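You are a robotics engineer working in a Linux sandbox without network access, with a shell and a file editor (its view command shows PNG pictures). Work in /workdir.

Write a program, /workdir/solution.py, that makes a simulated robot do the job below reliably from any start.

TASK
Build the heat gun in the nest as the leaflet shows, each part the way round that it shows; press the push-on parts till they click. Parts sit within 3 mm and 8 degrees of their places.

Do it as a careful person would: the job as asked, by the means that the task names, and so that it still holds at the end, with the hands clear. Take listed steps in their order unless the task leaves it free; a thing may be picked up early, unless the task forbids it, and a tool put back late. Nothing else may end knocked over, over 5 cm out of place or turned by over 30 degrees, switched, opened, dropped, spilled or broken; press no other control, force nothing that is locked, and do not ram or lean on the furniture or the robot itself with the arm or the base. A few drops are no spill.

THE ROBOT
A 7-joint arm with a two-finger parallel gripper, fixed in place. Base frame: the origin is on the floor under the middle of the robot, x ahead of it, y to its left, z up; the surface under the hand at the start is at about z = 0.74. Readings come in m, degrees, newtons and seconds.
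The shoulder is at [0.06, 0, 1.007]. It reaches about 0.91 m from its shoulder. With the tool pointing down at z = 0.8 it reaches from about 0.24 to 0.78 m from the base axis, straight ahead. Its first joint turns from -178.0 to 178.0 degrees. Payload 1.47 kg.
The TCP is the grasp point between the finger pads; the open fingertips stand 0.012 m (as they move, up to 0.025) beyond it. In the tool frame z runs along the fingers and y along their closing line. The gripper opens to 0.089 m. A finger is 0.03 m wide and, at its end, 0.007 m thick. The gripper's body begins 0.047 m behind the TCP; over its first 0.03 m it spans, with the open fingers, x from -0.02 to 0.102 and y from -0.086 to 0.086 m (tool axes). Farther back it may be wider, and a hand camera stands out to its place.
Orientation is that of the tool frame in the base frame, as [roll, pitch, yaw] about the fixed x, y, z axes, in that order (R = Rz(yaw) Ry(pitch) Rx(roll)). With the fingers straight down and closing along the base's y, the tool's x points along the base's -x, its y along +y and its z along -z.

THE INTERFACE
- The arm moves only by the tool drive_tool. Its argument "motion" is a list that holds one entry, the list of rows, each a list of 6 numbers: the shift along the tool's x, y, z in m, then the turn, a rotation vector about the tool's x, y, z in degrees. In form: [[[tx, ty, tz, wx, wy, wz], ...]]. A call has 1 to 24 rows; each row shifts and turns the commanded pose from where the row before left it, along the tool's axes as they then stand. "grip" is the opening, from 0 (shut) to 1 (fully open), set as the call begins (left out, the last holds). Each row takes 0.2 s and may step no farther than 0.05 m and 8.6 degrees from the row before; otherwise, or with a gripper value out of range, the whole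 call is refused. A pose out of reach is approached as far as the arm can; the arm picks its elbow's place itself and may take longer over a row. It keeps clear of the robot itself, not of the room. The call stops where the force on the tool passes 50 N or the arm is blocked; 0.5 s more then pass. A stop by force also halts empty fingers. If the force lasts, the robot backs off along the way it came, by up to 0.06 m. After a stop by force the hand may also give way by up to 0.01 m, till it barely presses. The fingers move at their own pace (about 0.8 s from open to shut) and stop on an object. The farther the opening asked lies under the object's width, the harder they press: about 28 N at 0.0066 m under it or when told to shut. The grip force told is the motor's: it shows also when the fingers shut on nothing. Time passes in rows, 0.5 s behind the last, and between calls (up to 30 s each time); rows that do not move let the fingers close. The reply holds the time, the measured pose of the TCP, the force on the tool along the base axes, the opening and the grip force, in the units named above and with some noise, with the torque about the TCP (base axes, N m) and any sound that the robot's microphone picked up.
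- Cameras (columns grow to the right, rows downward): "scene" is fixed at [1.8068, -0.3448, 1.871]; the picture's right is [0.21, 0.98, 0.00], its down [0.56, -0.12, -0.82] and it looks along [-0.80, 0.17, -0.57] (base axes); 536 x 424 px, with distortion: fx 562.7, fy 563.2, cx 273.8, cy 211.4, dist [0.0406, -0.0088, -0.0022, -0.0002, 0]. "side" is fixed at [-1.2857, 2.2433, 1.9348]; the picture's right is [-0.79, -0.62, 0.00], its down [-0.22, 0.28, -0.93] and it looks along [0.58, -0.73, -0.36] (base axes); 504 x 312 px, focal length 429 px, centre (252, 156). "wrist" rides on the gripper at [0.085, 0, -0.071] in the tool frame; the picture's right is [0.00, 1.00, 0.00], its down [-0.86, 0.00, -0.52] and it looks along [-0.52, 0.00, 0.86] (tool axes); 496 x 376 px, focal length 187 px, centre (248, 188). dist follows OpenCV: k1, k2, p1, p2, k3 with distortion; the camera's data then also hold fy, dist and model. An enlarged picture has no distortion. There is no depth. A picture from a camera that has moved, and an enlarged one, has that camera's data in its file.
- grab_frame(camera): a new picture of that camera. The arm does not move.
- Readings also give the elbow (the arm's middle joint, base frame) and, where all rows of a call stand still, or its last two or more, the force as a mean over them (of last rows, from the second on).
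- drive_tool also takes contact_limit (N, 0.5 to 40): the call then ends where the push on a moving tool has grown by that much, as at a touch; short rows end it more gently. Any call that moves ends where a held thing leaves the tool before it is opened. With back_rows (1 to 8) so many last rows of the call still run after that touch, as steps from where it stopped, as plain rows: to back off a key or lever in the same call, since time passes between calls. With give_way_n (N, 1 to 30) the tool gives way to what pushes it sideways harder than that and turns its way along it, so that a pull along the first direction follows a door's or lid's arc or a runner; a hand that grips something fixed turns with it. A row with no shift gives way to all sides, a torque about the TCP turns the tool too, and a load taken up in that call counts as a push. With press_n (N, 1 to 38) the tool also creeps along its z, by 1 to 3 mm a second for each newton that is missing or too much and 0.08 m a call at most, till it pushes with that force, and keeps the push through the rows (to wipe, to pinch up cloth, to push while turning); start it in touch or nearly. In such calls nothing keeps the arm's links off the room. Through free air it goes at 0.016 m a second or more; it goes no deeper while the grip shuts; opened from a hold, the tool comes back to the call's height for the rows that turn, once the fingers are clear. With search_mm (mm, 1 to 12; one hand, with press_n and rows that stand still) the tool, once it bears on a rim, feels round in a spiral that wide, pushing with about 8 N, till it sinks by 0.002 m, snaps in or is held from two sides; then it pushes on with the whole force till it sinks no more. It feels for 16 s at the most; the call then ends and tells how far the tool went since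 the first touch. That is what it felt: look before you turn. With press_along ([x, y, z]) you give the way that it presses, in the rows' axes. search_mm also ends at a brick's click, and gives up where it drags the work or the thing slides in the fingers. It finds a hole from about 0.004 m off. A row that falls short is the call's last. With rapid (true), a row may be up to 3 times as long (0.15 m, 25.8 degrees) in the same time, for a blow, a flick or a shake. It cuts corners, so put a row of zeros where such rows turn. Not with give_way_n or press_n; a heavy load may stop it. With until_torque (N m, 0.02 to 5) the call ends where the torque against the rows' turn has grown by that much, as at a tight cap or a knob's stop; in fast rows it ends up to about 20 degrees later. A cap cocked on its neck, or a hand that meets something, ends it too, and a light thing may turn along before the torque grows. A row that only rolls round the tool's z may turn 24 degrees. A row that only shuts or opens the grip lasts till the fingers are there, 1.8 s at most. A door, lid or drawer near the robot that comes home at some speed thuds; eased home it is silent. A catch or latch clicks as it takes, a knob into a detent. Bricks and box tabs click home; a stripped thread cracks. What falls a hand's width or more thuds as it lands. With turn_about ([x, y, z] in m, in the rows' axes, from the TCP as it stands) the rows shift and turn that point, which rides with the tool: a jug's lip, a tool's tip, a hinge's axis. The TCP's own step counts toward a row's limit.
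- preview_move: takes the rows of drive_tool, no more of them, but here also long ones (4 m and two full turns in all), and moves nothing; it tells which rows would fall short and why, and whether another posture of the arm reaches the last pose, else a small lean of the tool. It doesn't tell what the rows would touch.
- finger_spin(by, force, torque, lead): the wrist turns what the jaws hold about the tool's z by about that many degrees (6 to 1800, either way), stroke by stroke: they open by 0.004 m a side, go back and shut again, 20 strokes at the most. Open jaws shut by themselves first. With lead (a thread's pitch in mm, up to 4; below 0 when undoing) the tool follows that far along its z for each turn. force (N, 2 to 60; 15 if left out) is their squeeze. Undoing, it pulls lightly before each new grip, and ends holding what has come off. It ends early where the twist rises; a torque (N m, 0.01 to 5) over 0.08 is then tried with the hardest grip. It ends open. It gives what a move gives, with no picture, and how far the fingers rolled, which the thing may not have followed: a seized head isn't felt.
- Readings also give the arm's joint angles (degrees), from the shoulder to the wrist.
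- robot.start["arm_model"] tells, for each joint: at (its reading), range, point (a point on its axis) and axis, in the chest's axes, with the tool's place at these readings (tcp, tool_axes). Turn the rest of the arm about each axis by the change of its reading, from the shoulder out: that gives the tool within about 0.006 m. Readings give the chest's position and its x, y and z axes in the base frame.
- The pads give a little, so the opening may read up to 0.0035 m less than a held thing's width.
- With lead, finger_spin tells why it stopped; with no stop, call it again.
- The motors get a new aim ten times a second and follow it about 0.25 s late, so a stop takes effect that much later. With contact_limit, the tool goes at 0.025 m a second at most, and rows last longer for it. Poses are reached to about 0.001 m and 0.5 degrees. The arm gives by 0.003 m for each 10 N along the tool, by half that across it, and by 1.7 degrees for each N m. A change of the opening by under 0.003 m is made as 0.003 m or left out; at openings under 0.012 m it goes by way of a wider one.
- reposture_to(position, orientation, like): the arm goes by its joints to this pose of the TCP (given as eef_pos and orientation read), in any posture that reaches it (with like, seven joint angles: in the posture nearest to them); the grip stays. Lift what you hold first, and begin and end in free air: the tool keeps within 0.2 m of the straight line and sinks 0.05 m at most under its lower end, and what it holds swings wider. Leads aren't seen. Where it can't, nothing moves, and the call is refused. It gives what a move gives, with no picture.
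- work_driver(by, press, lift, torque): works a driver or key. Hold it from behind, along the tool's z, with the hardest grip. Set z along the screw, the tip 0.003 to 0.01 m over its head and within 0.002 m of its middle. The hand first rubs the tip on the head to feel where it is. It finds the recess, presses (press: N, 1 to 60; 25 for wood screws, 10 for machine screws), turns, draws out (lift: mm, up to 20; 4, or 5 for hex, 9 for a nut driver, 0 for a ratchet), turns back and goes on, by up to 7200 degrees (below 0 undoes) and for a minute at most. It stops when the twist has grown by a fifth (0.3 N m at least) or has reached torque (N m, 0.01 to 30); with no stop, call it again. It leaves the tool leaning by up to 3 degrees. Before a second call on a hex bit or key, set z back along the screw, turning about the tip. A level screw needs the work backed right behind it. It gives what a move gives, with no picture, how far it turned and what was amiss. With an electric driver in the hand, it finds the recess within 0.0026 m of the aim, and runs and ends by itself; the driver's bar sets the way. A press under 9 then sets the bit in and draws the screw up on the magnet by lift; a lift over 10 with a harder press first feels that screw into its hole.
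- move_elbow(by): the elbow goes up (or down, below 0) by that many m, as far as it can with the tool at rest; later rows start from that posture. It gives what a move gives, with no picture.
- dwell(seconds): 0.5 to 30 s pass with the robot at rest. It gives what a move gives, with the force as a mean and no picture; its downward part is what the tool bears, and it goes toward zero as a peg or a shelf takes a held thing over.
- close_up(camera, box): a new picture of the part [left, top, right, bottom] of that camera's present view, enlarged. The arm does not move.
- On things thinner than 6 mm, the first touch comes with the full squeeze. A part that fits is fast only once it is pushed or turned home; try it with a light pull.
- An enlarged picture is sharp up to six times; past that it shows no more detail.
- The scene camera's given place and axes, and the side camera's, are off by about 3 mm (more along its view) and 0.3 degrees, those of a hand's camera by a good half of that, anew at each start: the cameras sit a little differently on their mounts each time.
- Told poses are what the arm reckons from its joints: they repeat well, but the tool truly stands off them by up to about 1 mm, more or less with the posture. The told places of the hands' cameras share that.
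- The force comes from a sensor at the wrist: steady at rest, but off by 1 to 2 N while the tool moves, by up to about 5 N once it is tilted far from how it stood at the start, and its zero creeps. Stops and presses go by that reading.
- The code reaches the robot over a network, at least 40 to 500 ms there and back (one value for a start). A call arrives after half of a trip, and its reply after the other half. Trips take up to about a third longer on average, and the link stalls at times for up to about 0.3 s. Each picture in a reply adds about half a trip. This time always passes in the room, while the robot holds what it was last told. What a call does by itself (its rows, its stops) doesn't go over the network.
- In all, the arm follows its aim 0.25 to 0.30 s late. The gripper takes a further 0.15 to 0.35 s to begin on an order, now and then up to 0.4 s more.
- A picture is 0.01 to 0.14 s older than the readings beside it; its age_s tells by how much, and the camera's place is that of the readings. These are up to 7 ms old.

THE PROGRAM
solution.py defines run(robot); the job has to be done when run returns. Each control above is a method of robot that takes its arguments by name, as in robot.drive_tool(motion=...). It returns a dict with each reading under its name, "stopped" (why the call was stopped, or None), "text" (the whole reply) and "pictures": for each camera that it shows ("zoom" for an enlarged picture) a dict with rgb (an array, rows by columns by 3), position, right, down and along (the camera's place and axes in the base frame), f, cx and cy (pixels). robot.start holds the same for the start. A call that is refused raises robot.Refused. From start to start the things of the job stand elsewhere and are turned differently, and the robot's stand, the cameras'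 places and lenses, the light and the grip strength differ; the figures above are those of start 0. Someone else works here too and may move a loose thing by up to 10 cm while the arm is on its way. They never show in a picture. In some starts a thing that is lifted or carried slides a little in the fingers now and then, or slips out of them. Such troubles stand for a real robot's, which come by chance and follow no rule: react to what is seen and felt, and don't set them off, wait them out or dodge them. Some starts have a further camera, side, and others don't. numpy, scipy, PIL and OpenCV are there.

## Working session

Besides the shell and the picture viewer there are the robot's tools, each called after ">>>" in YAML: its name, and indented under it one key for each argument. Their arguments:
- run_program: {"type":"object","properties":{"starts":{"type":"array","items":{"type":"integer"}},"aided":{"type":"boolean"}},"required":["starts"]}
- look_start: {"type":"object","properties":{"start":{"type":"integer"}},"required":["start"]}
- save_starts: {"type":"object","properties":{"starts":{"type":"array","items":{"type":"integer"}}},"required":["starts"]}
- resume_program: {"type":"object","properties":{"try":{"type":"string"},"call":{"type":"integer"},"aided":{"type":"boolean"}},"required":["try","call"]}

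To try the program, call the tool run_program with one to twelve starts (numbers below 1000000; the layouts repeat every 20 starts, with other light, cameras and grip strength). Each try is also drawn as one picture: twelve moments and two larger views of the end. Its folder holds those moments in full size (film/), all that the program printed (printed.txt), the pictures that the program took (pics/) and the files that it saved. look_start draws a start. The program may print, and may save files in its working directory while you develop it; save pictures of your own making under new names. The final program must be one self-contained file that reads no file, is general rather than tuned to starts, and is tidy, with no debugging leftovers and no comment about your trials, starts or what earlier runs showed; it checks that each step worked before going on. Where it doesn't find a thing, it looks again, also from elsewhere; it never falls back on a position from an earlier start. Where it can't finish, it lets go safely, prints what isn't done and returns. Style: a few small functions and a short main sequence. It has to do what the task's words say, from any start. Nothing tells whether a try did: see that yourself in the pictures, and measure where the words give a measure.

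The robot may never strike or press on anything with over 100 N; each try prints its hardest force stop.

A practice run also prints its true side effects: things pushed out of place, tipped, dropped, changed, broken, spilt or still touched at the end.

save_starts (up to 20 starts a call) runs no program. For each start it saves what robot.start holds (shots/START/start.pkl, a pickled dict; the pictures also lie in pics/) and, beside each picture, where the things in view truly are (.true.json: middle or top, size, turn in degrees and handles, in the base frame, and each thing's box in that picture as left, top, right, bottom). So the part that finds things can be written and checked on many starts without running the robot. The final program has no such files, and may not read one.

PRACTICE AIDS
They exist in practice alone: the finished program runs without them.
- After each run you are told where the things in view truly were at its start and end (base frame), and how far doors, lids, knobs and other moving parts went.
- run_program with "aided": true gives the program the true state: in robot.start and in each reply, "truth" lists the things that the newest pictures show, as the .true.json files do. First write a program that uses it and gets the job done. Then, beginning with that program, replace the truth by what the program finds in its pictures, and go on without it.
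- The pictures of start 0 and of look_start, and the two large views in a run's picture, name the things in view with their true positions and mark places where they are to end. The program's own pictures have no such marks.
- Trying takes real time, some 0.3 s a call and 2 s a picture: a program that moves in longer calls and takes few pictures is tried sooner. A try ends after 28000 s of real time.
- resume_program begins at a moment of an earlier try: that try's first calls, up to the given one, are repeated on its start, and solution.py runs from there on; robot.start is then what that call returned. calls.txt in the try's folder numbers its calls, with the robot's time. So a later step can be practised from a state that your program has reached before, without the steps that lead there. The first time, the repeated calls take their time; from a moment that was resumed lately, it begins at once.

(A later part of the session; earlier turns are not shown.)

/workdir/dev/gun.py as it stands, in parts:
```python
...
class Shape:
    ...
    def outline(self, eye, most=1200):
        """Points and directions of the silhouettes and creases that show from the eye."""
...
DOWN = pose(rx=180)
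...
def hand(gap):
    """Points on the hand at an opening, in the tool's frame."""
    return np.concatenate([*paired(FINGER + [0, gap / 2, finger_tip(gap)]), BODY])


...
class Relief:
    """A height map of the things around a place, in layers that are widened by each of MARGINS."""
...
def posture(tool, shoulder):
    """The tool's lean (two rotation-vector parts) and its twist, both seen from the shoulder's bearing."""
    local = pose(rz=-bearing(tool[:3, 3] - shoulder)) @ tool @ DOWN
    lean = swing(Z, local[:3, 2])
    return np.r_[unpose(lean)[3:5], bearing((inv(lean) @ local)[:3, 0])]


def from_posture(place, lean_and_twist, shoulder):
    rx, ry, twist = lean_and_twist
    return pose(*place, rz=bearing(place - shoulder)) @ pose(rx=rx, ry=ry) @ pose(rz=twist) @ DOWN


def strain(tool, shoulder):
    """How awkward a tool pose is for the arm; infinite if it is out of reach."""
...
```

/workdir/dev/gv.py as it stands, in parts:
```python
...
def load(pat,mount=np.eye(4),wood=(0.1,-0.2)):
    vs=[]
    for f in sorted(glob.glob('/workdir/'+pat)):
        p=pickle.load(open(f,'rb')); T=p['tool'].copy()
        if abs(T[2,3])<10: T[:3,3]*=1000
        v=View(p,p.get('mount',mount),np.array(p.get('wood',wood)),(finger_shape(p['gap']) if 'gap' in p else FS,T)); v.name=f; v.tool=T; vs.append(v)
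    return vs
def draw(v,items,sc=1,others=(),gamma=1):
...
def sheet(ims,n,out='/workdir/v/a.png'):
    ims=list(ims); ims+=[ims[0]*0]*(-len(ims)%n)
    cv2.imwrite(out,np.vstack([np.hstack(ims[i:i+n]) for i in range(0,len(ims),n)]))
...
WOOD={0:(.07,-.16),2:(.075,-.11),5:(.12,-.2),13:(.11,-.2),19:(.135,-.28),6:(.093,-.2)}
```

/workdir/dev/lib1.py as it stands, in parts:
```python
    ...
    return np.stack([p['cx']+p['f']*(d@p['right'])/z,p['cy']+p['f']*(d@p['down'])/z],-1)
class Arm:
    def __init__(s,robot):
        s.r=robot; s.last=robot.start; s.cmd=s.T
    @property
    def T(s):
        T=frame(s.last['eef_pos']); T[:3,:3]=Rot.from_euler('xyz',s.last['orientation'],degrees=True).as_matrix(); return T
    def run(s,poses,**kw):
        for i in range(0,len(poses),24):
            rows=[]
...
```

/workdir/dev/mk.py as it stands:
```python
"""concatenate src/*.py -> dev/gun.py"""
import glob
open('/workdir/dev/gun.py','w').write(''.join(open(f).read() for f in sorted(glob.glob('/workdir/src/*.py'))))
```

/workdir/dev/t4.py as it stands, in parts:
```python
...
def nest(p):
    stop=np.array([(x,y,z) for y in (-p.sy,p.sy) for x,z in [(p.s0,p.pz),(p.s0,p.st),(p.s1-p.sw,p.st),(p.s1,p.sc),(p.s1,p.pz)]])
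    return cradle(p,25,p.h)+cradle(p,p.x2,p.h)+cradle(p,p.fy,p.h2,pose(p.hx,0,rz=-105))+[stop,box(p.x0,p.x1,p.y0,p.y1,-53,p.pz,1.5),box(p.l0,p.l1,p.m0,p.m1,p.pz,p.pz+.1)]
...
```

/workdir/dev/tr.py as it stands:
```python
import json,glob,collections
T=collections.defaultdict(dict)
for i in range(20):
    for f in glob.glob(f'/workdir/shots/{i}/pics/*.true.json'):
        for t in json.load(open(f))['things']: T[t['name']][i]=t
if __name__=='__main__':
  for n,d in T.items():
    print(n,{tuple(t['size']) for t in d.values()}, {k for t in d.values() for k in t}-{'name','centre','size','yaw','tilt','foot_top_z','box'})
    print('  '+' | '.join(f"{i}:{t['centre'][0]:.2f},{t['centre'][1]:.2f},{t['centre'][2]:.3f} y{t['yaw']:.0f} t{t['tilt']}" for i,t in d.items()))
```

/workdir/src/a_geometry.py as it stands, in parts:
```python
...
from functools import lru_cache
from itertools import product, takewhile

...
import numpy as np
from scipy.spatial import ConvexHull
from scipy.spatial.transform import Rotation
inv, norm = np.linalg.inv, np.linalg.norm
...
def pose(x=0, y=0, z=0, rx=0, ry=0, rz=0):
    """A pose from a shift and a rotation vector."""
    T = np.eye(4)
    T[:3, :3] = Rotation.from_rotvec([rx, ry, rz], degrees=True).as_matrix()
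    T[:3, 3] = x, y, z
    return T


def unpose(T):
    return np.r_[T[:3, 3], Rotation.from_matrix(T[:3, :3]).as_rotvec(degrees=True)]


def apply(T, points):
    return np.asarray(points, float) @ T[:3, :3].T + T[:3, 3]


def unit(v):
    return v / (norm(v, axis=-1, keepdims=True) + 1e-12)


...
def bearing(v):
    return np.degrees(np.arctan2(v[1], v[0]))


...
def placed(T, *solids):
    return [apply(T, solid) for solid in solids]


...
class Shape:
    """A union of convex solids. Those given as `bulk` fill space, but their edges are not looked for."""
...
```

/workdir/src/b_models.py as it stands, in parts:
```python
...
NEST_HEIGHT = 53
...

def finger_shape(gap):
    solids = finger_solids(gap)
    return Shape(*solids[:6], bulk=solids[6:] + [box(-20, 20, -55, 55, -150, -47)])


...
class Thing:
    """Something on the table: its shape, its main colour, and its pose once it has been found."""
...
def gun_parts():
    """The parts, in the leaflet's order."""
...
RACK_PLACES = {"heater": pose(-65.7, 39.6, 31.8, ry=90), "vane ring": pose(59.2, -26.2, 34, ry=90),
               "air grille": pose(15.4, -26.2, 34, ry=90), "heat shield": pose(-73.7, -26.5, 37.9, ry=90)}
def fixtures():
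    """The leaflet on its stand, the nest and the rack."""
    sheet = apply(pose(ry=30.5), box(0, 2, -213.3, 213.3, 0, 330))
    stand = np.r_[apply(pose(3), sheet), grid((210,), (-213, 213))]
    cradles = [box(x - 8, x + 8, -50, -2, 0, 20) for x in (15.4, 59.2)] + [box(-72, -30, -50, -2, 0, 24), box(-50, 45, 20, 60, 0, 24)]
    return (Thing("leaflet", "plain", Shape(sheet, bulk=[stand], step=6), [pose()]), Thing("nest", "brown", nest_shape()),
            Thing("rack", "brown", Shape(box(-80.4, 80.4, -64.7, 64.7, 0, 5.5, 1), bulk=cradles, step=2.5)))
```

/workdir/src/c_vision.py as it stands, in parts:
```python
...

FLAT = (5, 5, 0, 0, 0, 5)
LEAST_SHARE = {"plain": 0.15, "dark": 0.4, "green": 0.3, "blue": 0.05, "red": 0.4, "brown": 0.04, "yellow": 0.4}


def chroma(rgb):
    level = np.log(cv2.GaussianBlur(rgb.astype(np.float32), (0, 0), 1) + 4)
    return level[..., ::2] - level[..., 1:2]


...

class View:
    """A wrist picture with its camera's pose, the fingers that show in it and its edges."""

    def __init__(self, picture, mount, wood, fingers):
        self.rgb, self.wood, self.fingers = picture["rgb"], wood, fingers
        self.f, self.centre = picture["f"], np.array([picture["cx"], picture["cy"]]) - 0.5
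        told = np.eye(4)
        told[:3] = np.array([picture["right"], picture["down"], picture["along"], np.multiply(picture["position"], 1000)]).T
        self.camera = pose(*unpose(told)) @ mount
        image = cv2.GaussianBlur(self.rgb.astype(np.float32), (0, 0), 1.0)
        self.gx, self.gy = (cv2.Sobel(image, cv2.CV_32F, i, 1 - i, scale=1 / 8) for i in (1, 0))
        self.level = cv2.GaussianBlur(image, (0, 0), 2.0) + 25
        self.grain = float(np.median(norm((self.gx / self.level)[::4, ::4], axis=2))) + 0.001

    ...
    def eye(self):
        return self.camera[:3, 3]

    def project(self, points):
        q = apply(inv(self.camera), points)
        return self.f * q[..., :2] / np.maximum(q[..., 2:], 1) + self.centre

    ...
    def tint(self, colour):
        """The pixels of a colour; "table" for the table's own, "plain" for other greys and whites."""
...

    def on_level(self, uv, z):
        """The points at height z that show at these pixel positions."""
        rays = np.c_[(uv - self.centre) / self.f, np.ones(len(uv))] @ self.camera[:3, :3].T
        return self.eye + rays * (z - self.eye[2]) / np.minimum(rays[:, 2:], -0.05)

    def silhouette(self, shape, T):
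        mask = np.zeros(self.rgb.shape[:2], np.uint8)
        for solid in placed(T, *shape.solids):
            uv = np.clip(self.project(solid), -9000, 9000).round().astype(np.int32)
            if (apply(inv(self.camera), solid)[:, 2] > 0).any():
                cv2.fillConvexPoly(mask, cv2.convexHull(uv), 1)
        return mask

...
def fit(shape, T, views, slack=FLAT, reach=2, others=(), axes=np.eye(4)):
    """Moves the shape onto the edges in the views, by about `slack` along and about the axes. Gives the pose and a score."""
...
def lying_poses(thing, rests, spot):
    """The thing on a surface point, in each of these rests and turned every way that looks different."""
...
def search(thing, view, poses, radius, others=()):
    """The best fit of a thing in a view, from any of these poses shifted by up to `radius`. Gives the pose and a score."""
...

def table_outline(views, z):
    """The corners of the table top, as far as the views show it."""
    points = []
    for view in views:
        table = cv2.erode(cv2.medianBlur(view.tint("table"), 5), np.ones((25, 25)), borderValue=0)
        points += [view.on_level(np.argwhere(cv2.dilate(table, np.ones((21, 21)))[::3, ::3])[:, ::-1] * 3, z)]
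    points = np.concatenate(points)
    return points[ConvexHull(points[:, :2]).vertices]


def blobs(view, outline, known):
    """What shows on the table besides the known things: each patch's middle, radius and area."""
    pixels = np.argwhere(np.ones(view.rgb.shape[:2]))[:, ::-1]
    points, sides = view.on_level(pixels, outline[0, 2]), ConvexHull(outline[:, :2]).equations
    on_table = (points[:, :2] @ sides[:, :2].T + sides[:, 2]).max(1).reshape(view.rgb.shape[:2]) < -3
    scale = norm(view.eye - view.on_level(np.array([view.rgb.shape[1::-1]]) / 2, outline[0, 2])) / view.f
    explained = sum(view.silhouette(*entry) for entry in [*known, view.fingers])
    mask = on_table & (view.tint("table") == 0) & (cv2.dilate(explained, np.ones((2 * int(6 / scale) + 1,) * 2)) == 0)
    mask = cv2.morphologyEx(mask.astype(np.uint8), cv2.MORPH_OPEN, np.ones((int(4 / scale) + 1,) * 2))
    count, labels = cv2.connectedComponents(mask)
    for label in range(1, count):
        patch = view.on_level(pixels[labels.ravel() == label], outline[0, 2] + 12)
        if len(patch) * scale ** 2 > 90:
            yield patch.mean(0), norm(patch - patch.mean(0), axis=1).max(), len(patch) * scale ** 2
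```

```bash
cd /workdir && python - <<'E'
import pickle,glob,numpy as np
for f in sorted(glob.glob('shots/*/start.pkl'),key=lambda s:int(s.split('/')[1])):
    d=pickle.load(open(f,'rb')); p=d['pictures']['wrist']
    print(f.split('/')[1],p['rgb'].shape[:2],round(p['f'],1),p['cx'],p['cy'],p.get('dist'),d['eef_pos'],d['orientation'],d['chest position'],d['joint angles'][6])
print(d.keys(),p.keys())
E
cat runs/011*/calls.txt | head -8; ls runs/011*; python - <<'E'
import sys; sys.path.insert(0,'/workdir/dev')
import tr
print(list(tr.T)); print(tr.T['fan wheel'][15])
E
```

```text
0 (376, 496) 187.3 248.0 188.0 None [0.4742, 0.2175, 1.0705] [-180.0, 0.0, -180.0] [-0.0, 0.0, 1.007] -152.3
1 (376, 496) 187.3 248.0 188.0 None [0.4652, -0.2628, 1.0201] [-180.0, 0.0, 180.0] [-0.0001, 0.0001, 1.007] 147.0
2 (376, 496) 187.3 248.0 188.0 None [0.386, 0.3687, 1.0782] [-180.0, 0.0, -179.9] [-0.0, -0.0002, 1.0071] -131.6
3 (376, 496) 187.3 248.0 188.0 None [0.4655, -0.2611, 1.0258] [-180.0, 0.0, 179.9] [-0.0, -0.0001, 1.007] 147.3
4 (376, 496) 187.3 248.0 188.0 None [0.4376, 0.0238, 1.075] [-180.0, 0.1, -180.0] [0.0002, 0.0001, 1.0069] -144.9
5 (376, 496) 187.3 248.0 188.0 None [0.4578, 0.0683, 0.999] [179.9, 0.0, -179.9] [-0.0001, 0.0, 1.007] -159.2
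6 (376, 496) 187.3 248.0 188.0 None [0.408, 0.2185, 1.0367] [-180.0, 0.0, -180.0] [-0.0, -0.0001, 1.007] -143.6
7 (376, 496) 187.3 248.0 188.0 None [0.4527, 0.0957, 1.0295] [180.0, -0.1, 180.0] [-0.0001, 0.0, 1.0069] -156.4
8 (376, 496) 187.3 248.0 188.0 None [0.4241, 0.3251, 1.0149] [179.9, 0.0, 179.9] [-0.0, 0.0002, 1.0069] -138.1
9 (376, 496) 187.3 248.0 188.0 None [0.4628, -0.0078, 0.9977] [-180.0, 0.0, -179.9] [-0.0, 0.0001, 1.0069] 133.9
10 (376, 496) 187.3 248.0 188.0 None [0.4907, -0.1851, 1.0383] [179.9, 0.0, -180.0] [-0.0, -0.0, 1.0071] 156.7
11 (376, 496) 187.3 248.0 188.0 None [0.3798, 0.376, 1.089] [180.0, 0.2, 180.0] [0.0, -0.0001, 1.007] -130.3
12 (376, 496) 187.3 248.0 188.0 None [0.4248, 0.0395, 1.0617] [180.0, 0.0, 179.9] [0.0001, -0.0, 1.007] -141.2
13 (376, 496) 187.3 248.0 188.0 None [0.3928, -0.2457, 1.0439] [-179.9, 0.1, -180.0] [-0.0, -0.0001, 1.0069] 143.0
14 (376, 496) 187.3 248.0 188.0 None [0.286, -0.2596, 1.0946] [-180.0, 0.0, -180.0] [0.0001, 0.0, 1.0068] 131.6
15 (376, 496) 187.3 248.0 188.0 None [0.4229, 0.1329, 1.0275] [-180.0, 0.0, 179.9] [0.0001, -0.0, 1.0069] -144.6
16 (376, 496) 187.3 248.0 188.0 None [0.4551, 0.0835, 1.0407] [-179.9, 0.0, -180.0] [-0.0001, -0.0, 1.0071] -158.1
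17 (376, 496) 187.3 248.0 188.0 None [0.4406, -0.3025, 1.0413] [-179.8, 0.1, 180.0] [-0.0, 0.0001, 1.0071] 141.5
18 (376, 496) 187.3 248.0 188.0 None [0.384, -0.0778, 1.0839] [-180.0, 0.0, 180.0] [-0.0001, 0.0, 1.007] 158.5
19 (376, 496) 187.3 248.0 188.0 None [0.3643, 0.2856, 1.1005] [180.0, 0.0, 180.0] [-0.0001, 0.0002, 1.0069] -137.2
dict_keys(['stopped', 'text', 'time', 'eef_pos', 'orientation', 'contact_force', 'torque', 'finger_gap', 'grasp_force', 'joint angles', 'elbow', 'chest position', 'chest axes', 'pictures', 'arm_model']) dict_keys(['position', 'right', 'down', 'along', 'f', 'cx', 'cy', 'age_s', 'rgb'])
1 5.5 s drive_tool
2 7.5 s drive_tool
3 7.7 s grab_frame
4 8.1 s close_up
5 8.4 s close_up
6 8.7 s close_up
7 11.3 s drive_tool
8 11.5 s grab_frame
runs/011_start0:
calls.txt
film
film.png
pics
printed.txt
solution.py

runs/011_start13:
calls.txt
film
film.png
pics
printed.txt
solution.py

runs/011_start19:
calls.txt
film
film.png
pics
printed.txt
solution.py

runs/011_start2:
calls.txt
film
film.png
pics
printed.txt
solution.py

runs/011_start5:
calls.txt
film
film.png
pics
printed.txt
solution.py

runs/011_start6:
calls.txt
film
film.png
pics
printed.txt
solution.py
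['lower housing half', 'air grille', 'vane ring', 'heater cartridge', 'fan motor', 'ceramic cutout', 'trigger switch', 'speed board', 'block capacitor', 'mains inlet', 'trigger', 'fan wheel', 'upper housing half', 'heat shield', 'spot nozzle', 'grip pad', 'heat knob']
{'name': 'fan wheel', 'centre': [0.611, 0.082, 0.748], 'size': [0.042, 0.042, 0.016], 'yaw': 76.0, 'tilt': 0, 'foot_top_z': [0.74, 0.756], 'box': [220, 204, 233, 216]}
```

```bash
cd /workdir && df -h . | tail -1 && cat > src/e_arm.py <<'E'


# ---------------------------------------------------------------- the arm

CAMERA = np.array([85, 0, -72])
FULL_GAP = 88.8


class Trouble(Exception):
    """A step did not go as planned."""


def between(a, b, step):
    """Poses on the straight way from a to b, b included."""
    move = unpose(inv(a) @ b)
    count = int(max(norm(move[:3]) / step, norm(move[3:]) / 7.5)) + 1
    return [a @ pose(*move * (i + 1) / count) for i in range(count)]


def camera_pose(picture):
    T = np.eye(4)
    T[:3] = np.transpose([picture["right"], picture["down"], picture["along"], np.multiply(picture["position"], 1000)])
    return pose(*unpose(T))


class Arm:
    """The robot's controls in terms of poses. `load` is the part in the fingers and `held` its pose in the tool's frame."""

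    def __init__(self, robot):
        self.robot, self.reply, self.lens = robot, robot.start, robot.start["pictures"]["wrist"]
        self.shoulder = np.multiply(robot.start["chest position"], 1000) + 60 * X
        self.camera = inv(self.tool) @ camera_pose(self.lens)
        self.mount, self.wood, self.load, self.held, self.clicked = pose(), None, None, None, False

    @property
    def tool(self):
        turn = Rotation.from_euler("xyz", self.reply["orientation"], degrees=True)
        return pose(*np.multiply(self.reply["eef_pos"], 1000), *turn.as_rotvec(degrees=True))

    @property
    def gap(self):
        return 1000 * self.reply["finger_gap"]

    @property
    def force(self):
        return np.array(self.reply["contact_force"])

    def twist_posture(self):
        """The present posture, its twist counted the way round that the wrist is wound."""
        rx, ry, twist = posture(self.tool, self.shoulder)
        wound = abs(twist) > 140 and twist * self.reply["joint angles"][6] > 0
        return np.array([rx, ry, twist - 360 * np.sign(twist) * wound])

    def drive(self, rows, **options):
        self.reply = self.robot.drive_tool(motion=[rows], **options)
        self.clicked |= "click" in self.reply["text"]
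        return not self.reply["stopped"]

    def follow(self, poses, **options):
        """Drives the tool through the poses; False if it was stopped on the way."""
        for i in range(0, len(poses), 24):
            way = [self.tool, *poses[i:i + 24]]
            if not self.drive([(unpose(inv(a) @ b) / [1000, 1000, 1000, 1, 1, 1]).tolist() for a, b in zip(way, way[1:])], **options):
                return False
        return True

    def line(self, goal, step=40, **options):
        return self.follow(between(self.tool, goal, step), **options)

    def settle(self, goal, way):
        """Works off what the tool lacks of a pose, across the given way."""
        for _ in range(4):
            error = apply(goal, 25 * Z) - apply(self.tool, 25 * Z)
            if norm(np.cross(error, way)) < 0.25 and norm(unpose(inv(goal) @ self.tool)[3:]) < 0.35:
                break
            self.line(pose(*-way * (error @ way)) @ goal, 2)

    def grip(self, gap):
        self.drive([[0] * 6], grip=min(1, gap / FULL_GAP))

    def view(self, point=None, size=None):
        """A picture, enlarged to `size` around a point if one is given."""
        frame, centre = np.array(self.lens["rgb"].shape[1::-1]), np.array([self.lens["cx"], self.lens["cy"]])
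        half = frame / 2
        if point is not None:
            q = apply(inv(self.tool @ self.camera), point)
            half = half * np.clip(self.lens["f"] * size * norm(q) / q[2] ** 2 / frame[1], 1 / 6, 1)
            centre = centre + self.lens["f"] * q[:2] / q[2]
        centre = np.clip(centre, half, frame - half)
        picture = self.robot.close_up(camera="wrist", box=[*map(float, centre - half), *map(float, centre + half)])["pictures"]["zoom"]
        view = View(picture, self.mount, self.wood, (finger_shape(round(self.gap, 1)), camera_pose(picture) @ inv(self.camera)))
        return view
E
cat > src/f_finding.py <<'E'


# ---------------------------------------------------------------- finding things

TILES = (310, 270), (530, 330), (760, 360)
HEADROOM = 108
SURE = 0.38


class Bench:
    """The table, what is known of the things on it, and the ways to look at them."""

    def __init__(self, arm):
        self.arm, self.table, self.outline = arm, 740, None
        self.leaflet, self.nest, self.rack = fixtures()
        self.parts = gun_parts()
        self.things = {thing.name: thing for thing in [self.leaflet, self.nest, self.rack, *self.parts]}

    def known(self, *but):
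        """Shapes and poses of all that has been found."""
        if self.arm.load:
            self.arm.load.pose = self.arm.tool @ self.arm.held
        return [(thing.shape, thing.pose) for thing in self.things.values() if thing.pose is not None and thing not in but]

    def relief(self, place, *but):
        return Relief(place, self.table, self.known(*but))

    def bulk(self):
        """Points on the hand and on what it holds, in the tool's frame."""
        load = [apply(self.arm.held, self.arm.load.shape.corners)] if self.arm.load else []
        return np.concatenate([hand(self.arm.gap), *load])

    def raised(self, tool):
        """The pose, lifted till it clears all that lies on the table."""
        return pose(z=max(0, self.table + HEADROOM - apply(tool, self.bulk())[:, 2].min())) @ tool

    def leaflet_room(self, tool):
        if self.leaflet.pose is None:
            return np.inf
        planes = self.leaflet.shape.faces[-1] @ inv(self.leaflet.pose)
        return (apply(tool, self.bulk()) @ planes[:, :3].T + planes[:, 3]).max(1).min()

    def route(self, goal, farthest):
        """Poses that lead up, round the shoulder at no more than a distance, and down to the goal."""
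        shoulder, ends = self.arm.shoulder, []
        for tool, lean_and_twist in (self.arm.tool, self.arm.twist_posture()), (goal, posture(goal, self.arm.shoulder)):
            arm = self.raised(tool)[:3, 3] - shoulder
            ends.append(np.r_[min(norm(arm[:2]), farthest), bearing(arm), arm[2], lean_and_twist])
        change = np.abs(ends[1] - ends[0])
        count = int(max(norm(change[:3] * [1, 10, 1]) / 36, (change[1] + norm(change[3:])) / 7.2)) + 2
        arc = [self.raised(from_posture(shoulder + apply(pose(rz=azimuth), [r, 0, z]), rest, shoulder))
               for r, azimuth, z, *rest in np.linspace(*ends, count)]
        keys = [self.arm.tool, self.raised(self.arm.tool), *arc, self.raised(goal), goal]
        return [T for a, b in zip(keys, keys[1:]) for T in between(a, b, 40)]

    def travel(self, goal, **options):
        routes = [self.route(goal, farthest) for farthest in (900, 600, 520, 440)]
        if not self.arm.follow(max(routes, key=lambda route: min(25, *map(self.leaflet_room, route))), **options):
            raise Trouble("the arm was stopped on its way")

    def overlook(self, point, twists=(0, 60, -60, 120, -120), height=200):
        """Brings the camera over a point of the table."""
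        def cost(tool):
            return strain(self.raised(tool), self.arm.shoulder) + max(0, 30 - self.leaflet_room(self.raised(tool)))
        tools = [from_posture(np.r_[point[:2], self.table], (0, lean, twist), self.arm.shoulder) for lean in (0, 15, -15, -30) for twist in twists]
        tools = [pose(*height * unit(Z - aslant * tool[:3, 2])) @ tool @ pose(*-CAMERA) for tool in tools for aslant in (0, 9)]
        self.travel(self.raised(min(tools, key=cost)), grip=1)

    def scan(self, shift=0):
        """Wide views and enlarged tiles of the whole table."""
        views = []
        for azimuth in np.arange(90, -91, -30) * np.sign(bearing(self.arm.tool[:3, 3] - self.arm.shoulder) + 0.1) + shift:
            station = pose(*self.arm.shoulder[:2], self.table, rz=azimuth)
            self.travel(station @ pose(580, 0, 430, ry=-25) @ DOWN @ pose(*-CAMERA), grip=1)
            views.append([self.arm.view(), *[self.arm.view(apply(station, r * X), size) for r, size in TILES]])
        wide, tiles = [row[0] for row in views], [tile for row in views for tile in row[1:]]
        self.arm.wood = wood_colour(tiles)
        for view in wide + tiles:
            view.wood = self.arm.wood
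        self.outline = table_outline(tiles, self.table)
        return wide, tiles

    def spots(self, views, colour=None):
        """Where the views show something on the table that is not known yet, the largest first."""
        spots, known = [], self.known()
        for middle, radius, _ in sorted((blob for view in views for blob in blobs(view, self.outline, known, colour)), key=lambda blob: -blob[2]):
            if all(norm(middle - other) > 15 + 0.5 * size for other, size in spots):
                spots.append((np.r_[middle[:2], self.table], radius))
        return spots

    def find_large(self, thing, wide, tiles):
        """Looks for a large thing around the patches of its colour."""
        found = []
        for spot, _ in self.spots(tiles, thing.colour)[:5]:
            view = min(wide, key=lambda view: norm(view.eye - spot))
            T, _ = search(thing, view, list(lying_poses(thing, thing.rests[:1], spot)), 0.9 * thing.shape.radius, self.known())
            if T is not None:
                found.append(fit(thing.shape, T, tiles, FLAT, 5, self.known()))
        T, score = max(found, key=lambda entry: entry[1], default=(None, 0))
        thing.pose = T if score > 0.8 * SURE else None

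    def find_rack(self, wide, tiles):
        """Looks for the rack with the parts that it holds."""
        load = [solid for name, place in RACK_PLACES.items() for solid in placed(place, *self.things[name].shape.solids)]
        full = Thing("full rack", "brown", Shape(self.rack.shape.solids[0], *load, bulk=self.rack.shape.solids[1:], step=2.5))
        self.find_large(full, wide, tiles)
        if full.pose is not None:
            self.rack.pose = full.pose
            for name, place in RACK_PLACES.items():
                self.things[name].pose = full.pose @ place

    def calibrate(self):
        """Measures the nest, the table's height and the camera's mount."""
        views, finger_views = [], []
        for twist in 120, 40, -40, -120:
            self.overlook(self.nest.centre, [twist], 230)
            views += [self.arm.view(apply(self.nest.pose, point), 130) for point in ([25, 0, -25], [139, 0, -25], [60, -155, -25])]
            finger_views.append(self.arm.view(self.arm.tool[:3, 3], 90))
        self.nest.pose, self.arm.mount = calibrate(self.nest.shape, self.nest.pose, views, finger_views)
        self.table = self.nest.pose[2, 3] - NEST_HEIGHT

    def identify(self, spots, every_rest):
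        """Looks closely at each spot and shares the spots out among the missing parts."""
        missing = [part for part in self.parts if part.pose is None]
        found = []
        for spot, radius in spots:
            self.overlook(spot)
            view = self.arm.view(spot, 2 * radius + 70)
            near = [blob for blob in blobs(view, self.outline, self.known()) if norm(blob[0][:2] - spot[:2]) < radius + 25]
            middle, radius, _ = max(near, key=lambda blob: blob[2], default=(spot, 0, 0))
            found.append([search(part, view, list(lying_poses(part, part.rests[:None if every_rest else 1], np.r_[middle[:2], self.table])),
                                 radius + 8, self.known()) if near else (None, 0) for part in missing])
        if found:
            for i, j in zip(*linear_sum_assignment([[score ** 2 for _, score in row] for row in found], maximize=True)):
                if found[i][j][1] > SURE:
                    missing[j].pose = found[i][j][0]

    def survey(self):
        """Finds whatever is missing, looking again from other places if need be."""
        for attempt, shift in enumerate((0, 15, -8)):
            wide, tiles = self.scan(shift)
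            for thing in self.leaflet, self.nest, self.things["lower half"], self.things["upper half"]:
                if thing.pose is None:
                    self.find_large(thing, wide, tiles)
            if self.rack.pose is None:
                self.find_rack(wide, tiles)
            if self.leaflet.pose is not None and self.nest.pose is not None:
                if np.allclose(self.arm.mount, pose()):
                    self.calibrate()
                self.identify(self.spots(tiles), every_rest=attempt > 0)
            missing = [name for name, thing in self.things.items() if thing.pose is None]
            if not missing:
                return
        raise Trouble("not found: " + ", ".join(missing))
E
python - <<'E'
def sub(f,a,b):
    s=open(f).read(); assert a in s,(f,a); open(f,'w').write(s.replace(a,b))
sub('src/a_geometry.py','from itertools import product, takewhile','from itertools import product')
sub('src/a_geometry.py','from scipy.spatial import ConvexHull','from scipy.optimize import linear_sum_assignment\nfrom scipy.spatial import ConvexHull')
sub('src/b_models.py','def finger_shape(gap):','@lru_cache(maxsize=None)\ndef finger_shape(gap):')
sub('src/c_vision.py','''        told = np.eye(4)
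        told[:3] = np.array([picture["right"], picture["down"], picture["along"], np.multiply(picture["position"], 1000)]).T
        self.camera = pose(*unpose(told)) @ mount
''','''        self.camera = camera_pose(picture) @ mount
''')
s=open('src/e_arm.py').read(); a=s.index('def camera_pose'); b=s.index('class Arm'); cp=s[a:b]; open('src/e_arm.py','w').write(s[:a]+s[b:])
sub('src/c_vision.py','class View:',cp+'class View:')
sub('src/c_vision.py','def table_outline(','''def wood_colour(views):
    """The chroma of the table top: the commonest among the pale, warm pixels."""
    colours = np.concatenate([chroma(view.rgb)[::6, ::6][view.rgb[::6, ::6, 1] > 90] for view in views])
    colour = np.median(colours[colours[:, 0] > colours[:, 1] + 0.08], axis=0)
    for radius in 0.1, 0.05, 0.03:
        colour = np.median(colours[norm(colours - colour, axis=1) < radius], axis=0)
    return colour


def table_outline(''')
sub('src/c_vision.py','def blobs(view, outline, known):\n    """What shows on the table besides the known things: each','def blobs(view, outline, known, colour=None):\n    """What shows on the table besides the known things, in one colour or any: each')
sub('src/c_vision.py','''    mask = on_table & (view.tint("table") == 0) & (''','''    mask = on_table & (view.tint(colour or "table") == bool(colour)) & (''')
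E
cat > dev/t12.py <<'E'
from gv import *
import sys
class FA: pass
for s in map(int,sys.argv[1:]):
    wide=load(f'sv/{s}/w_*.pkl'); tiles=load(f'sv/{s}/t_*.pkl')
    a=FA(); a.load=None; b=Bench(a); t=time.time()
    w=wood_colour(tiles)
    for v in wide+tiles: v.wood=w
    b.outline=table_outline(tiles,740); print(s,w,WOOD[s],len(b.outline),time.time()-t)
    import gun
    of=gun.fit
    def f2(shape,T,views,*k,**kw):
        r=of(shape,T,views,*k,**kw)
        if len(views)>1: print('     ',unpose(r[0])[[0,1,5]],round(r[1],2))
        return r
    gun.fit=f2
    for th in b.leaflet,b.nest,b.things['lower half'],b.things['upper half']:
        t=time.time(); b.find_large(th,wide,tiles); print(th.name,None if th.pose is None else unpose(th.pose),round(time.time()-t,1))
    b.find_rack(wide,tiles); gun.fit=of
    sp=b.spots(tiles)
    for p,r in sp:
        d=min((norm(np.array(v[s]['centre'][:2])*1000-p[:2]),n) for n,v in tr.T.items() if s in v); print('   spot',p,round(r),round(d[0]),d[1])
    ims=[]
    for v in [w for w in wide if any(k in w.name for k in('w_30','w_-30','w_60'))]:
        im=draw(v,b.known()); cv2.polylines(im,[v.project(b.outline).astype(np.int32)],True,(0,0,255))
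        for p,r in sp: cv2.circle(im,tuple(v.project(p).astype(int)),8,(0,255,255))
        ims.append(im)
    sheet(ims,3,f'/workdir/v/s{s}.png')
E
cd dev && timeout 500 python -u t12.py 0 2
```

```text
/dev/vda        252G  1.9G   80G   3% /
0 [ 0.08 -0.17] (0.07, -0.16) 22 0.2776327133178711
      [699.97 -35.45   3.14] 0.56
      [368.79 140.32  27.76] 0.05
      [699.97 -35.45   3.14] 0.56
      [ 240.09  102.06 -179.93] 0.5
leaflet [699.97 -35.45 740.    -0.    -0.     3.14] 4.7
      [ 610.74 -330.49 -179.95] 0.19
      [514.1  148.2  -90.29] 0.56
      [514.1  148.21 -90.29] 0.56
      [514.1  148.21 -90.29] 0.56
      [503.17 148.34 -90.26] 0.28
nest [514.1  148.2  793.    -0.     0.   -90.29] 6.8
      [503.16 273.12 109.14] 0.27
      [ 477.49 -223.88  105.01] 0.54
      [ 477.49 -223.94  105.  ] 0.53
lower half [ 477.49 -223.88  769.      0.     -0.    105.01] 9.2
      [501.67 275.93 109.05] 0.67
      [ 473.51 -225.12  105.21] 0.29
upper half [501.67 275.93 740.     0.    -0.   109.05] 3.8
      [ 564.07 -369.86  -86.35] 0.56
      [240.21  73.72   0.2 ] 0.17
      [ 564.07 -369.86  -86.35] 0.56
      [ 460.83 -342.36  -13.29] 0.12
   spot [ 318.15 -187.52  740.  ] 32 1 fan wheel
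   spot [ 454.53 -511.37  740.  ] 27 9 spot nozzle
   spot [ 397.52 -369.54  740.  ] 34 3 grip pad
   spot [281.98  49.44 740.  ] 30 2 trigger
   spot [298.06 214.28 740.  ] 28 2 speed board
   spot [ 539.79 -165.57  740.  ] 56 55 lower housing half
   spot [438.54 199.9  740.  ] 20 4 mains inlet
   spot [ 385.31 -268.28  740.  ] 15 68 fan motor
   spot [ 316.18 -261.98  740.  ] 15 16 fan motor
   spot [ 301.96 -276.85  740.  ] 15 16 fan motor
   spot [274.96 429.4  740.  ] 19 3 block capacitor
   spot [374.84 491.47 740.  ] 16 4 trigger switch
   spot [ 318.74 -287.09  740.  ] 15 9 fan motor
   spot [482.35 -89.63 740.  ] 25 47 lower housing half
   spot [481.65 223.35 740.  ] 16 3 ceramic cutout
   spot [419.66 -46.36 740.  ] 13 123 lower housing half
   spot [ 241.77 -320.68  740.  ] 26 87 fan motor
   spot [474.91 -47.48 740.  ] 20 81 lower housing half
   spot [ 242.22 -270.34  740.  ] 23 76 fan motor
   spot [ 241.56 -369.22  740.  ] 17 119 fan motor
   spot [ 244.32 -109.39  740.  ] 14 108 fan wheel
   spot [ 241.97 -512.04  740.  ] 12 204 spot nozzle
   spot [ 241.45 -425.75  740.  ] 11 166 fan motor
   spot [ 241.49 -399.44  740.  ] 10 144 fan motor
   spot [ 243.35 -179.75  740.  ] 12 75 fan wheel
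2 [ 0.07 -0.11] (0.075, -0.11) 22 0.25345897674560547
      [563.06 504.79  39.87] 0.7
      [563.06 504.79  39.87] 0.7
      [239.94 218.67  57.43] 0.11
      [675.35 121.45 179.89] 0.11
leaflet [563.06 504.79 740.    -0.    -0.    39.87] 5.0
      [697.32 196.18 -50.35] 0.22
      [656.06 206.22 -44.95] 0.17
      [330.81 469.58 -45.19] 0.51
      [330.81 469.58 -45.19] 0.51
      [330.81 469.58 -45.19] 0.51
nest [330.81 469.58 793.     0.     0.   -45.19] 6.9
      [111.76 650.24  68.52] 0.27
      [445.81 264.6  -52.29] 0.55
      [445.81 264.61 -52.29] 0.55
      [119.29 652.23  67.78] 0.23
lower half [445.81 264.61 769.     0.    -0.   -52.29] 13.5
      [116.41 655.69  69.45] 0.62
      [116.41 655.68  69.45] 0.62
      [472.43 250.74 -58.89] 0.23
upper half [116.41 655.69 740.     0.     0.    69.45] 6.4
      [746.77 151.49 -50.12] 0.57
      [746.74 151.55 -50.12] 0.57
      [-73.55 485.61  54.55] 0.11
      [694.5  278.02 -68.63] 0.15
   spot [167.66 286.34 740.  ] 68 22 trigger switch
   spot [776.5  367.77 740.  ] 77 186 heater cartridge
   spot [141.92 411.25 740.  ] 29 4 block capacitor
   spot [744.13 -29.87 740.  ] 24 4 fan wheel
   spot [441.01 123.07 740.  ] 69 26 lower housing half
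   spot [596.43  48.25 740.  ] 35 8 spot nozzle
   spot [614.88 -15.18 740.  ] 33 3 grip pad
   spot [263.55 176.91 740.  ] 37 102 ceramic cutout
   spot [239.26 200.19 740.  ] 36 69 ceramic cutout
   spot [188.05 387.27 740.  ] 49 56 block capacitor
   spot [ 64.8  495.05 740.  ] 21 1 speed board
   spot [-21.05 526.28 740.  ] 21 4 trigger
   spot [505.61 -74.35 740.  ] 46 125 grip pad
   spot [203.97 250.05 740.  ] 26 9 ceramic cutout
   spot [617.37 323.96 740.  ] 16 165 heat shield
   spot [376.75  49.52 740.  ] 69 122 lower housing half
   spot [340.42 553.48 740.  ] 20 6 mains inlet
   spot [646.61 -81.92 740.  ] 14 6 fan motor
   spot [417.94  -2.06 740.  ] 57 153 lower housing half
   spot [360.17 176.69 740.  ] 19 92 lower housing half
   spot [563.43 111.56 740.  ] 20 68 spot nozzle
   spot [ 615.04 -202.09  740.  ] 29 130 fan motor
   spot [319.12 108.39 740.  ] 28 135 lower housing half
   spot [295.52 635.28 740.  ] 17 88 mains inlet
   spot [337.46 189.56 740.  ] 17 118 lower housing half
   spot [ 564.62 -148.74  740.  ] 18 111 fan motor
   spot [526.   219.52 740.  ] 18 106 lower housing half
   spot [840.24 420.23 740.  ] 8 246 heater cartridge
   spot [441.45 195.37 740.  ] 8 48 lower housing half
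   spot [176.18 683.08 740.  ] 9 56 upper housing half
```

```bash
cd /workdir && python -c "
import cv2,numpy as np
cv2.imwrite('v/a.png',np.vstack([cv2.imread('v/s0.png'),cv2.imread('v/s2.png')]))"
```

```text
(no output)
```

View /workdir/v/a.png

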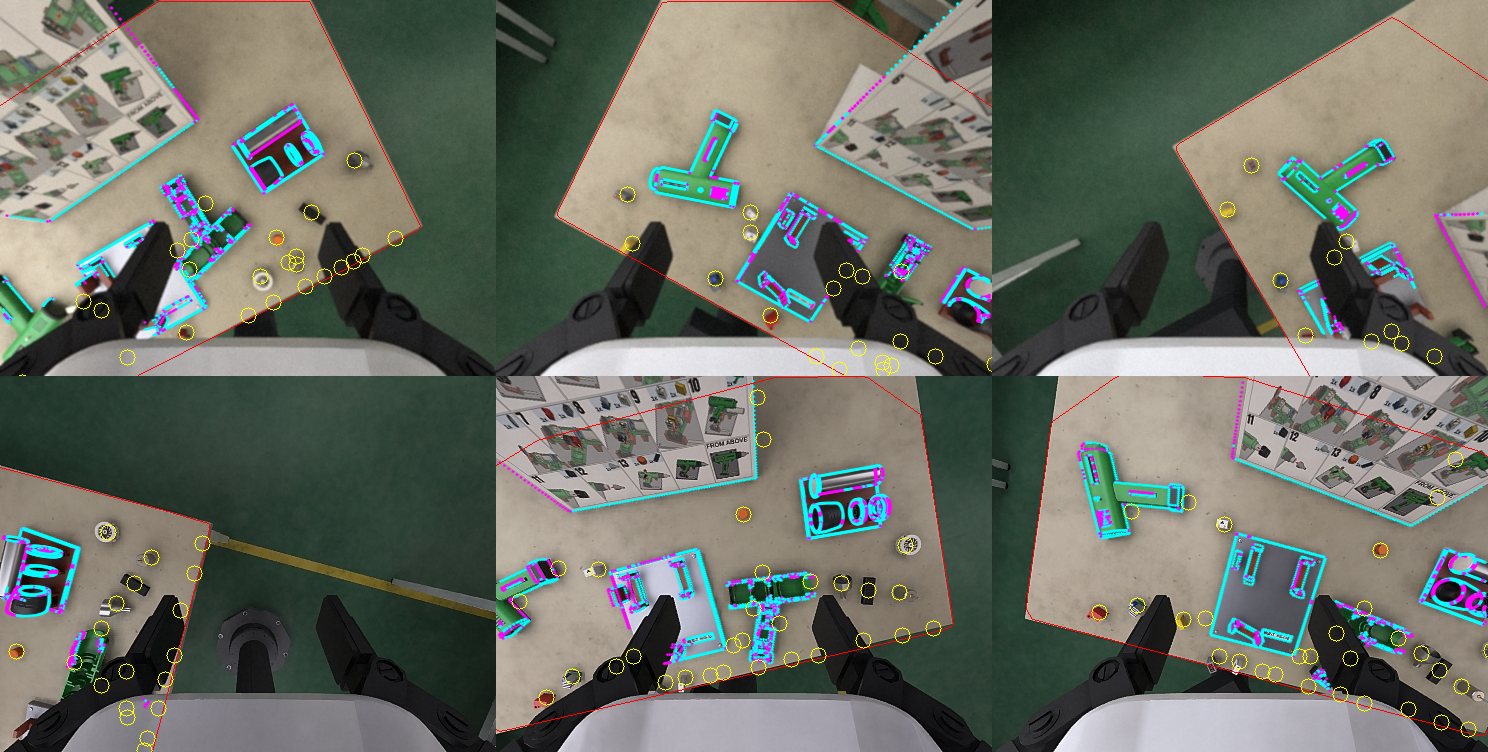

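```bash
cd /workdir && python - <<'E'
def sub(f,a,b):
    s=open(f).read(); assert a in s,(f,a); open(f,'w').write(s.replace(a,b))
s=open('src/c_vision.py').read()
s=s[:s.index('def table_outline(')]+'''def grown(mask, radius):
    """A mask of ground cells, widened by a radius, or narrowed if that is negative."""
    if radius < 0:
        return ~grown(~mask, -radius)
    return cv2.distanceTransform((~mask).astype(np.uint8), cv2.DIST_L2, 5) * GROUND[0, 0] <= radius


def ground(views, level, known, colour=None):
    """The ground cells that any view shows, past the known things, in a colour or at all."""
    cells = False
    for view in views:
        hidden = sum(view.silhouette(*entry) for entry in [*known, view.fingers])
        rim = 2 * int(5 * view.f / (view.eye[2] - level)) + 3
        shown = (cv2.dilate(hidden, np.ones((rim, rim))) == 0) * (view.tint(colour) if colour else np.float32(1))
        lens = np.c_[view.f * np.eye(3, 2), np.r_[view.centre, 1]]
        to_pixels = lens @ (inv(view.camera) @ pose(z=level) @ GROUND)[:3, [0, 1, 3]]
        cells |= cv2.warpPerspective(shown, to_pixels, (800, 1000), flags=cv2.INTER_LINEAR | cv2.WARP_INVERSE_MAP) > 0.7
    return cells


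def table_top(views, level):
    """The ground cells within the table's outline."""
    bare = grown(grown(ground(views, level, [], "table"), -15), 15)
    return cv2.fillConvexPoly(np.zeros(bare.shape, np.uint8), cv2.convexHull(cv2.findNonZero(bare.astype(np.uint8))), 1) > 0


def unknown_cells(views, level, known):
    """The ground cells, amid the bare table, that something unknown covers in all views."""
    bare = ground(views, level, known, "table")
    bare = grown(grown(bare, -2.5), 2.5)
    return grown(grown(bare, 70), -74) & ground(views, level, known) & ~bare


def patches(cells, level):
    """The middles and radii of the solid patches among some ground cells, the largest first."""
    count, labels = cv2.connectedComponents(grown(grown(cells, -3), 3).astype(np.uint8))
    found = [apply(pose(z=level) @ GROUND, np.c_[np.argwhere(labels == i)[:, ::-1], np.zeros((labels == i).sum())]) for i in range(1, count)]
    return [(p.mean(0), norm(p - p.mean(0), axis=1).max()) for p in sorted(found, key=len, reverse=True) if len(p) > 25]
'''
s=s.replace('FLAT = (5, 5, 0, 0, 0, 5)\n','FLAT = (5, 5, 0, 0, 0, 5)\nGROUND = pose(-500, -1000) @ np.diag([2, 2, 1, 1])\n')
a=s.index('    def on_level'); b=s.index('    def silhouette'); s=s[:a]+s[b:]
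open('src/c_vision.py','w').write(s)
s=open('src/f_finding.py').read()
a=s.index('    def spots'); b=s.index('    def find_large'); s=s[:a]+'''    def on_table(self, point, margin=0):
        column, row = np.clip(apply(inv(GROUND), point)[:2], 0, np.array(self.top.shape[::-1]) - 1).astype(int)
        return grown(self.top, -margin - 1)[row, column]

    def spots(self, views):
        """Where the views show something on the table that is not known yet."""
        return patches(unknown_cells(views, self.table, self.known()), self.table)

'''+s[b:]
s=s.replace('self.outline = table_outline(tiles, self.table)','self.top = table_top(tiles, self.table)').replace('self.table, self.outline','self.table, self.top')
s=s.replace('self.spots(tiles, thing.colour)[:5]','patches(ground(tiles, self.table, self.known(), thing.colour) & self.top, self.table)[:5]')
s=s.replace('            if T is not None:\n                found','            if T is not None and self.on_table(apply(T, thing.shape.centre)):\n                found')
s=s.replace('''            near = [blob for blob in blobs(view, self.outline, self.known()) if norm(blob[0][:2] - spot[:2]) < radius + 25]
            middle, radius, _ = max(near, key=lambda blob: blob[2], default=(spot, 0, 0))
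            found.append([search(part, view, list(lying_poses(part, part.rests[:None if every_rest else 1], np.r_[middle[:2], self.table])),
                                 radius + 8, self.known()) if near else (None, 0) for part in missing])
        if found:''','''            if any(norm(other - spot) < radius + 15 for other, _ in self.spots([view])):
                found.append([search(part, view, list(lying_poses(part, part.rests[:None if every_rest else 1], spot)), radius + 10, self.known())
                              for part in missing])
        if found:''')
open('src/f_finding.py','w').write(s)
s=open('dev/t12.py').read()
s=s.replace("b.outline=table_outline(tiles,740); print(s,w,WOOD[s],len(b.outline),time.time()-t)","b.top=table_top(tiles,740); print(s,w,WOOD[s],time.time()-t)")
s=s.replace("print('     ',unpose(r[0])[[0,1,5]],round(r[1],2))","print(' ',round(r[1],2),end='')").replace("print('   spot',p,round(r),round(d[0]),d[1])","print(f'r{r:.0f} d{d[0]:.0f}',d[1],end='; ')")
s=s[:s.index("    ims=[]")]+'''    print()
    im=np.zeros((1000,800,3),np.uint8); im[b.top]=50; im[ground(tiles,740,b.known(),'table')]=(120,150,170); im[unknown_cells(tiles,740,b.known())]=(0,0,255)
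    for p,r in sp: cv2.circle(im,tuple(apply(inv(GROUND),p)[:2].astype(int)),int(r/2)+3,(0,255,255))
    cv2.imwrite(f'/workdir/v/s{s}.png',im[100:950,130:])
'''
open('dev/t12.py','w').write(s)
E
cd dev && (timeout 500 python -u t12.py 0 2 5 > /tmp/o1 & timeout 500 python -u t12.py 6 13 19 > /tmp/o2; wait; cat /tmp/o1 /tmp/o2); cd ..; python -c "
import cv2,numpy as np
ims=[cv2.imread(f'v/s{s}.png') for s in (0,2,5,6,13,19)]
cv2.imwrite('v/a.png',cv2.resize(np.vstack([np.hstack(ims[:3]),np.hstack(ims[3:])]),None,fx=.7,fy=.7,interpolation=cv2.INTER_AREA))"
```

```text
0 [ 0.08 -0.17] (0.07, -0.16) 0.4083895683288574
  0.56  0.15  0.34  0.14leaflet [699.97 -35.44 740.    -0.    -0.     3.14] 4.8
  0.15  0.56  0.56  0.56  0.2nest [514.1  148.2  793.    -0.     0.   -90.29] 7.3
  0.54  0.27lower half [ 477.49 -223.88  769.      0.     -0.    105.01] 23.8
  0.67  0.29upper half [501.67 275.93 740.     0.    -0.   109.05] 11.1
  0.56  0.13  0.12  0.56  0.56r33 d2 grip pad; r25 d3 fan wheel; r30 d10 spot nozzle; r24 d6 trigger; r55 d51 lower housing half; r21 d4 speed board; r19 d5 block capacitor; r18 d7 mains inlet; r17 d2 trigger switch; r16 d67 fan motor; r17 d6 ceramic cutout; r11 d2 fan motor; r14 d48 lower housing half; 
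2 [ 0.07 -0.11] (0.075, -0.11) 0.532435417175293
  0.7  0.11  0.41  0.12leaflet [563.06 504.79 740.    -0.    -0.    39.87] 6.2
  0.19  0.51  0.51  0.51nest [330.81 469.58 793.     0.     0.   -45.19] 8.8
  0.55  0.26  0.22lower half [445.81 264.6  769.     0.    -0.   -52.3 ] 34.7
  0.62upper half [116.41 655.69 740.     0.     0.    69.45] 7.0
  0.57  0.14r36 d7 spot nozzle; r34 d4 grip pad; r25 d3 fan wheel; r59 d24 lower housing half; r22 d3 speed board; r22 d3 trigger; r20 d8 trigger switch; r19 d5 block capacitor; r15 d166 heat shield; r18 d6 ceramic cutout; r19 d3 mains inlet; r20 d72 spot nozzle; r11 d4 fan motor; 
5 [ 0.12 -0.2 ] (0.12, -0.2) 0.6730251312255859
  0.19  0.19  0.31  0.24leaflet [367.79 118.56 740.     0.    -0.    44.97] 5.0
  0.18  0.47  0.47  0.46  0.17nest [325.78 543.58 793.    -0.    -0.   -44.48] 7.0
  0.28  0.66lower half [436.95 345.01 769.    -0.     0.   -44.87] 24.2
  0.64upper half [124.6  804.77 740.     0.    -0.   -54.26] 4.1
  0.57  0.16  0.15r42 d5 spot nozzle; r29 d11 fan wheel; r24 d13 grip pad; r21 d3 speed board; r21 d6 trigger; r18 d5 trigger switch; r17 d122 fan motor; r16 d5 fan motor; r12 d5 block capacitor; r10 d2 ceramic cutout; r10 d266 block capacitor; 
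6 [ 0.09 -0.2 ] (0.093, -0.2) 0.37118005752563477
  0.67  0.1  0.13  0.22leaflet [766.87 -96.24 740.     0.     0.    10.  ] 5.7
  0.2  0.64  0.64  0.64nest [564.19  49.29 793.    -0.     0.   -89.95] 7.8
  0.66  0.24  0.2lower half [ 501.02 -168.64  769.     -0.      0.    -90.07] 27.1
  0.78  0.16upper half [639.05 429.41 740.    -0.     0.   -43.31] 10.3
  0.68  0.07  0.15r34 d1 grip pad; r37 d11 spot nozzle; r28 d3 fan wheel; r24 d4 speed board; r19 d1 trigger; r22 d184 upper housing half; r16 d5 mains inlet; r17 d3 block capacitor; r18 d4 trigger switch; r14 d212 lower housing half; r27 d55 lower housing half; r13 d6 fan motor; r17 d87 grip pad; r17 d119 lower housing half; r10 d28 lower housing half; r10 d237 upper housing half; r8 d189 upper housing half; r8 d237 upper housing half; r7 d168 upper housing half; 
13 [ 0.11 -0.2 ] (0.11, -0.2) 0.6177139282226562
  0.57  0.11  0.09  0.12leaflet [753.09  52.16 740.     0.     0.    -7.85] 5.1
  0.2  0.49  0.49  0.49  0.15nest [564.37 150.74 793.     0.    -0.   -89.3 ] 8.9
  0.51  0.21  0.26  0.09lower half [504.86 -58.57 769.     0.    -0.   -85.79] 38.3
  0.64  0.17  0.19upper half [605.26 345.55 740.    -0.    -0.    83.33] 9.7
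  0.68  0.1  0.15r36 d1 grip pad; r24 d1 fan wheel; r31 d11 spot nozzle; r63 d33 lower housing half; r23 d4 trigger; r22 d2 speed board; r18 d3 trigger switch; r17 d135 trigger; r17 d5 ceramic cutout; r18 d1 block capacitor; r23 d118 lower housing half; r16 d4 mains inlet; r15 d81 fan wheel; r16 d9 fan motor; r21 d167 heater cartridge; r18 d111 lower housing half; r11 d198 heater cartridge; r10 d49 trigger; 
19 [ 0.13 -0.27] (0.135, -0.28) 0.4508328437805176
  0.7  0.2  0.17  0.11  0.1leaflet [771.59  84.36 740.     0.     0.     5.54] 5.1
  0.18  0.57  0.57  0.57  0.2nest [614.59 201.31 793.     0.     0.   -90.17] 9.8
  0.49  0.25lower half [538.17  -3.31 769.    -0.     0.   -90.73] 17.5
  0.68  0.25upper half [654.11 385.96 740.    -0.    -0.    95.71] 3.6
  0.63  0.08  0.18  0.06r25 d2 fan wheel; r36 d1 grip pad; r36 d8 spot nozzle; r20 d2 trigger; r19 d1 speed board; r25 d9 fan motor; r15 d73 spot nozzle; r17 d1 block capacitor; r32 d48 lower housing half; r15 d1 mains inlet; r15 d0 trigger switch; r13 d5 ceramic cutout; r17 d115 lower housing half; r11 d27 lower housing half; r12 d101 heat shield; 
```

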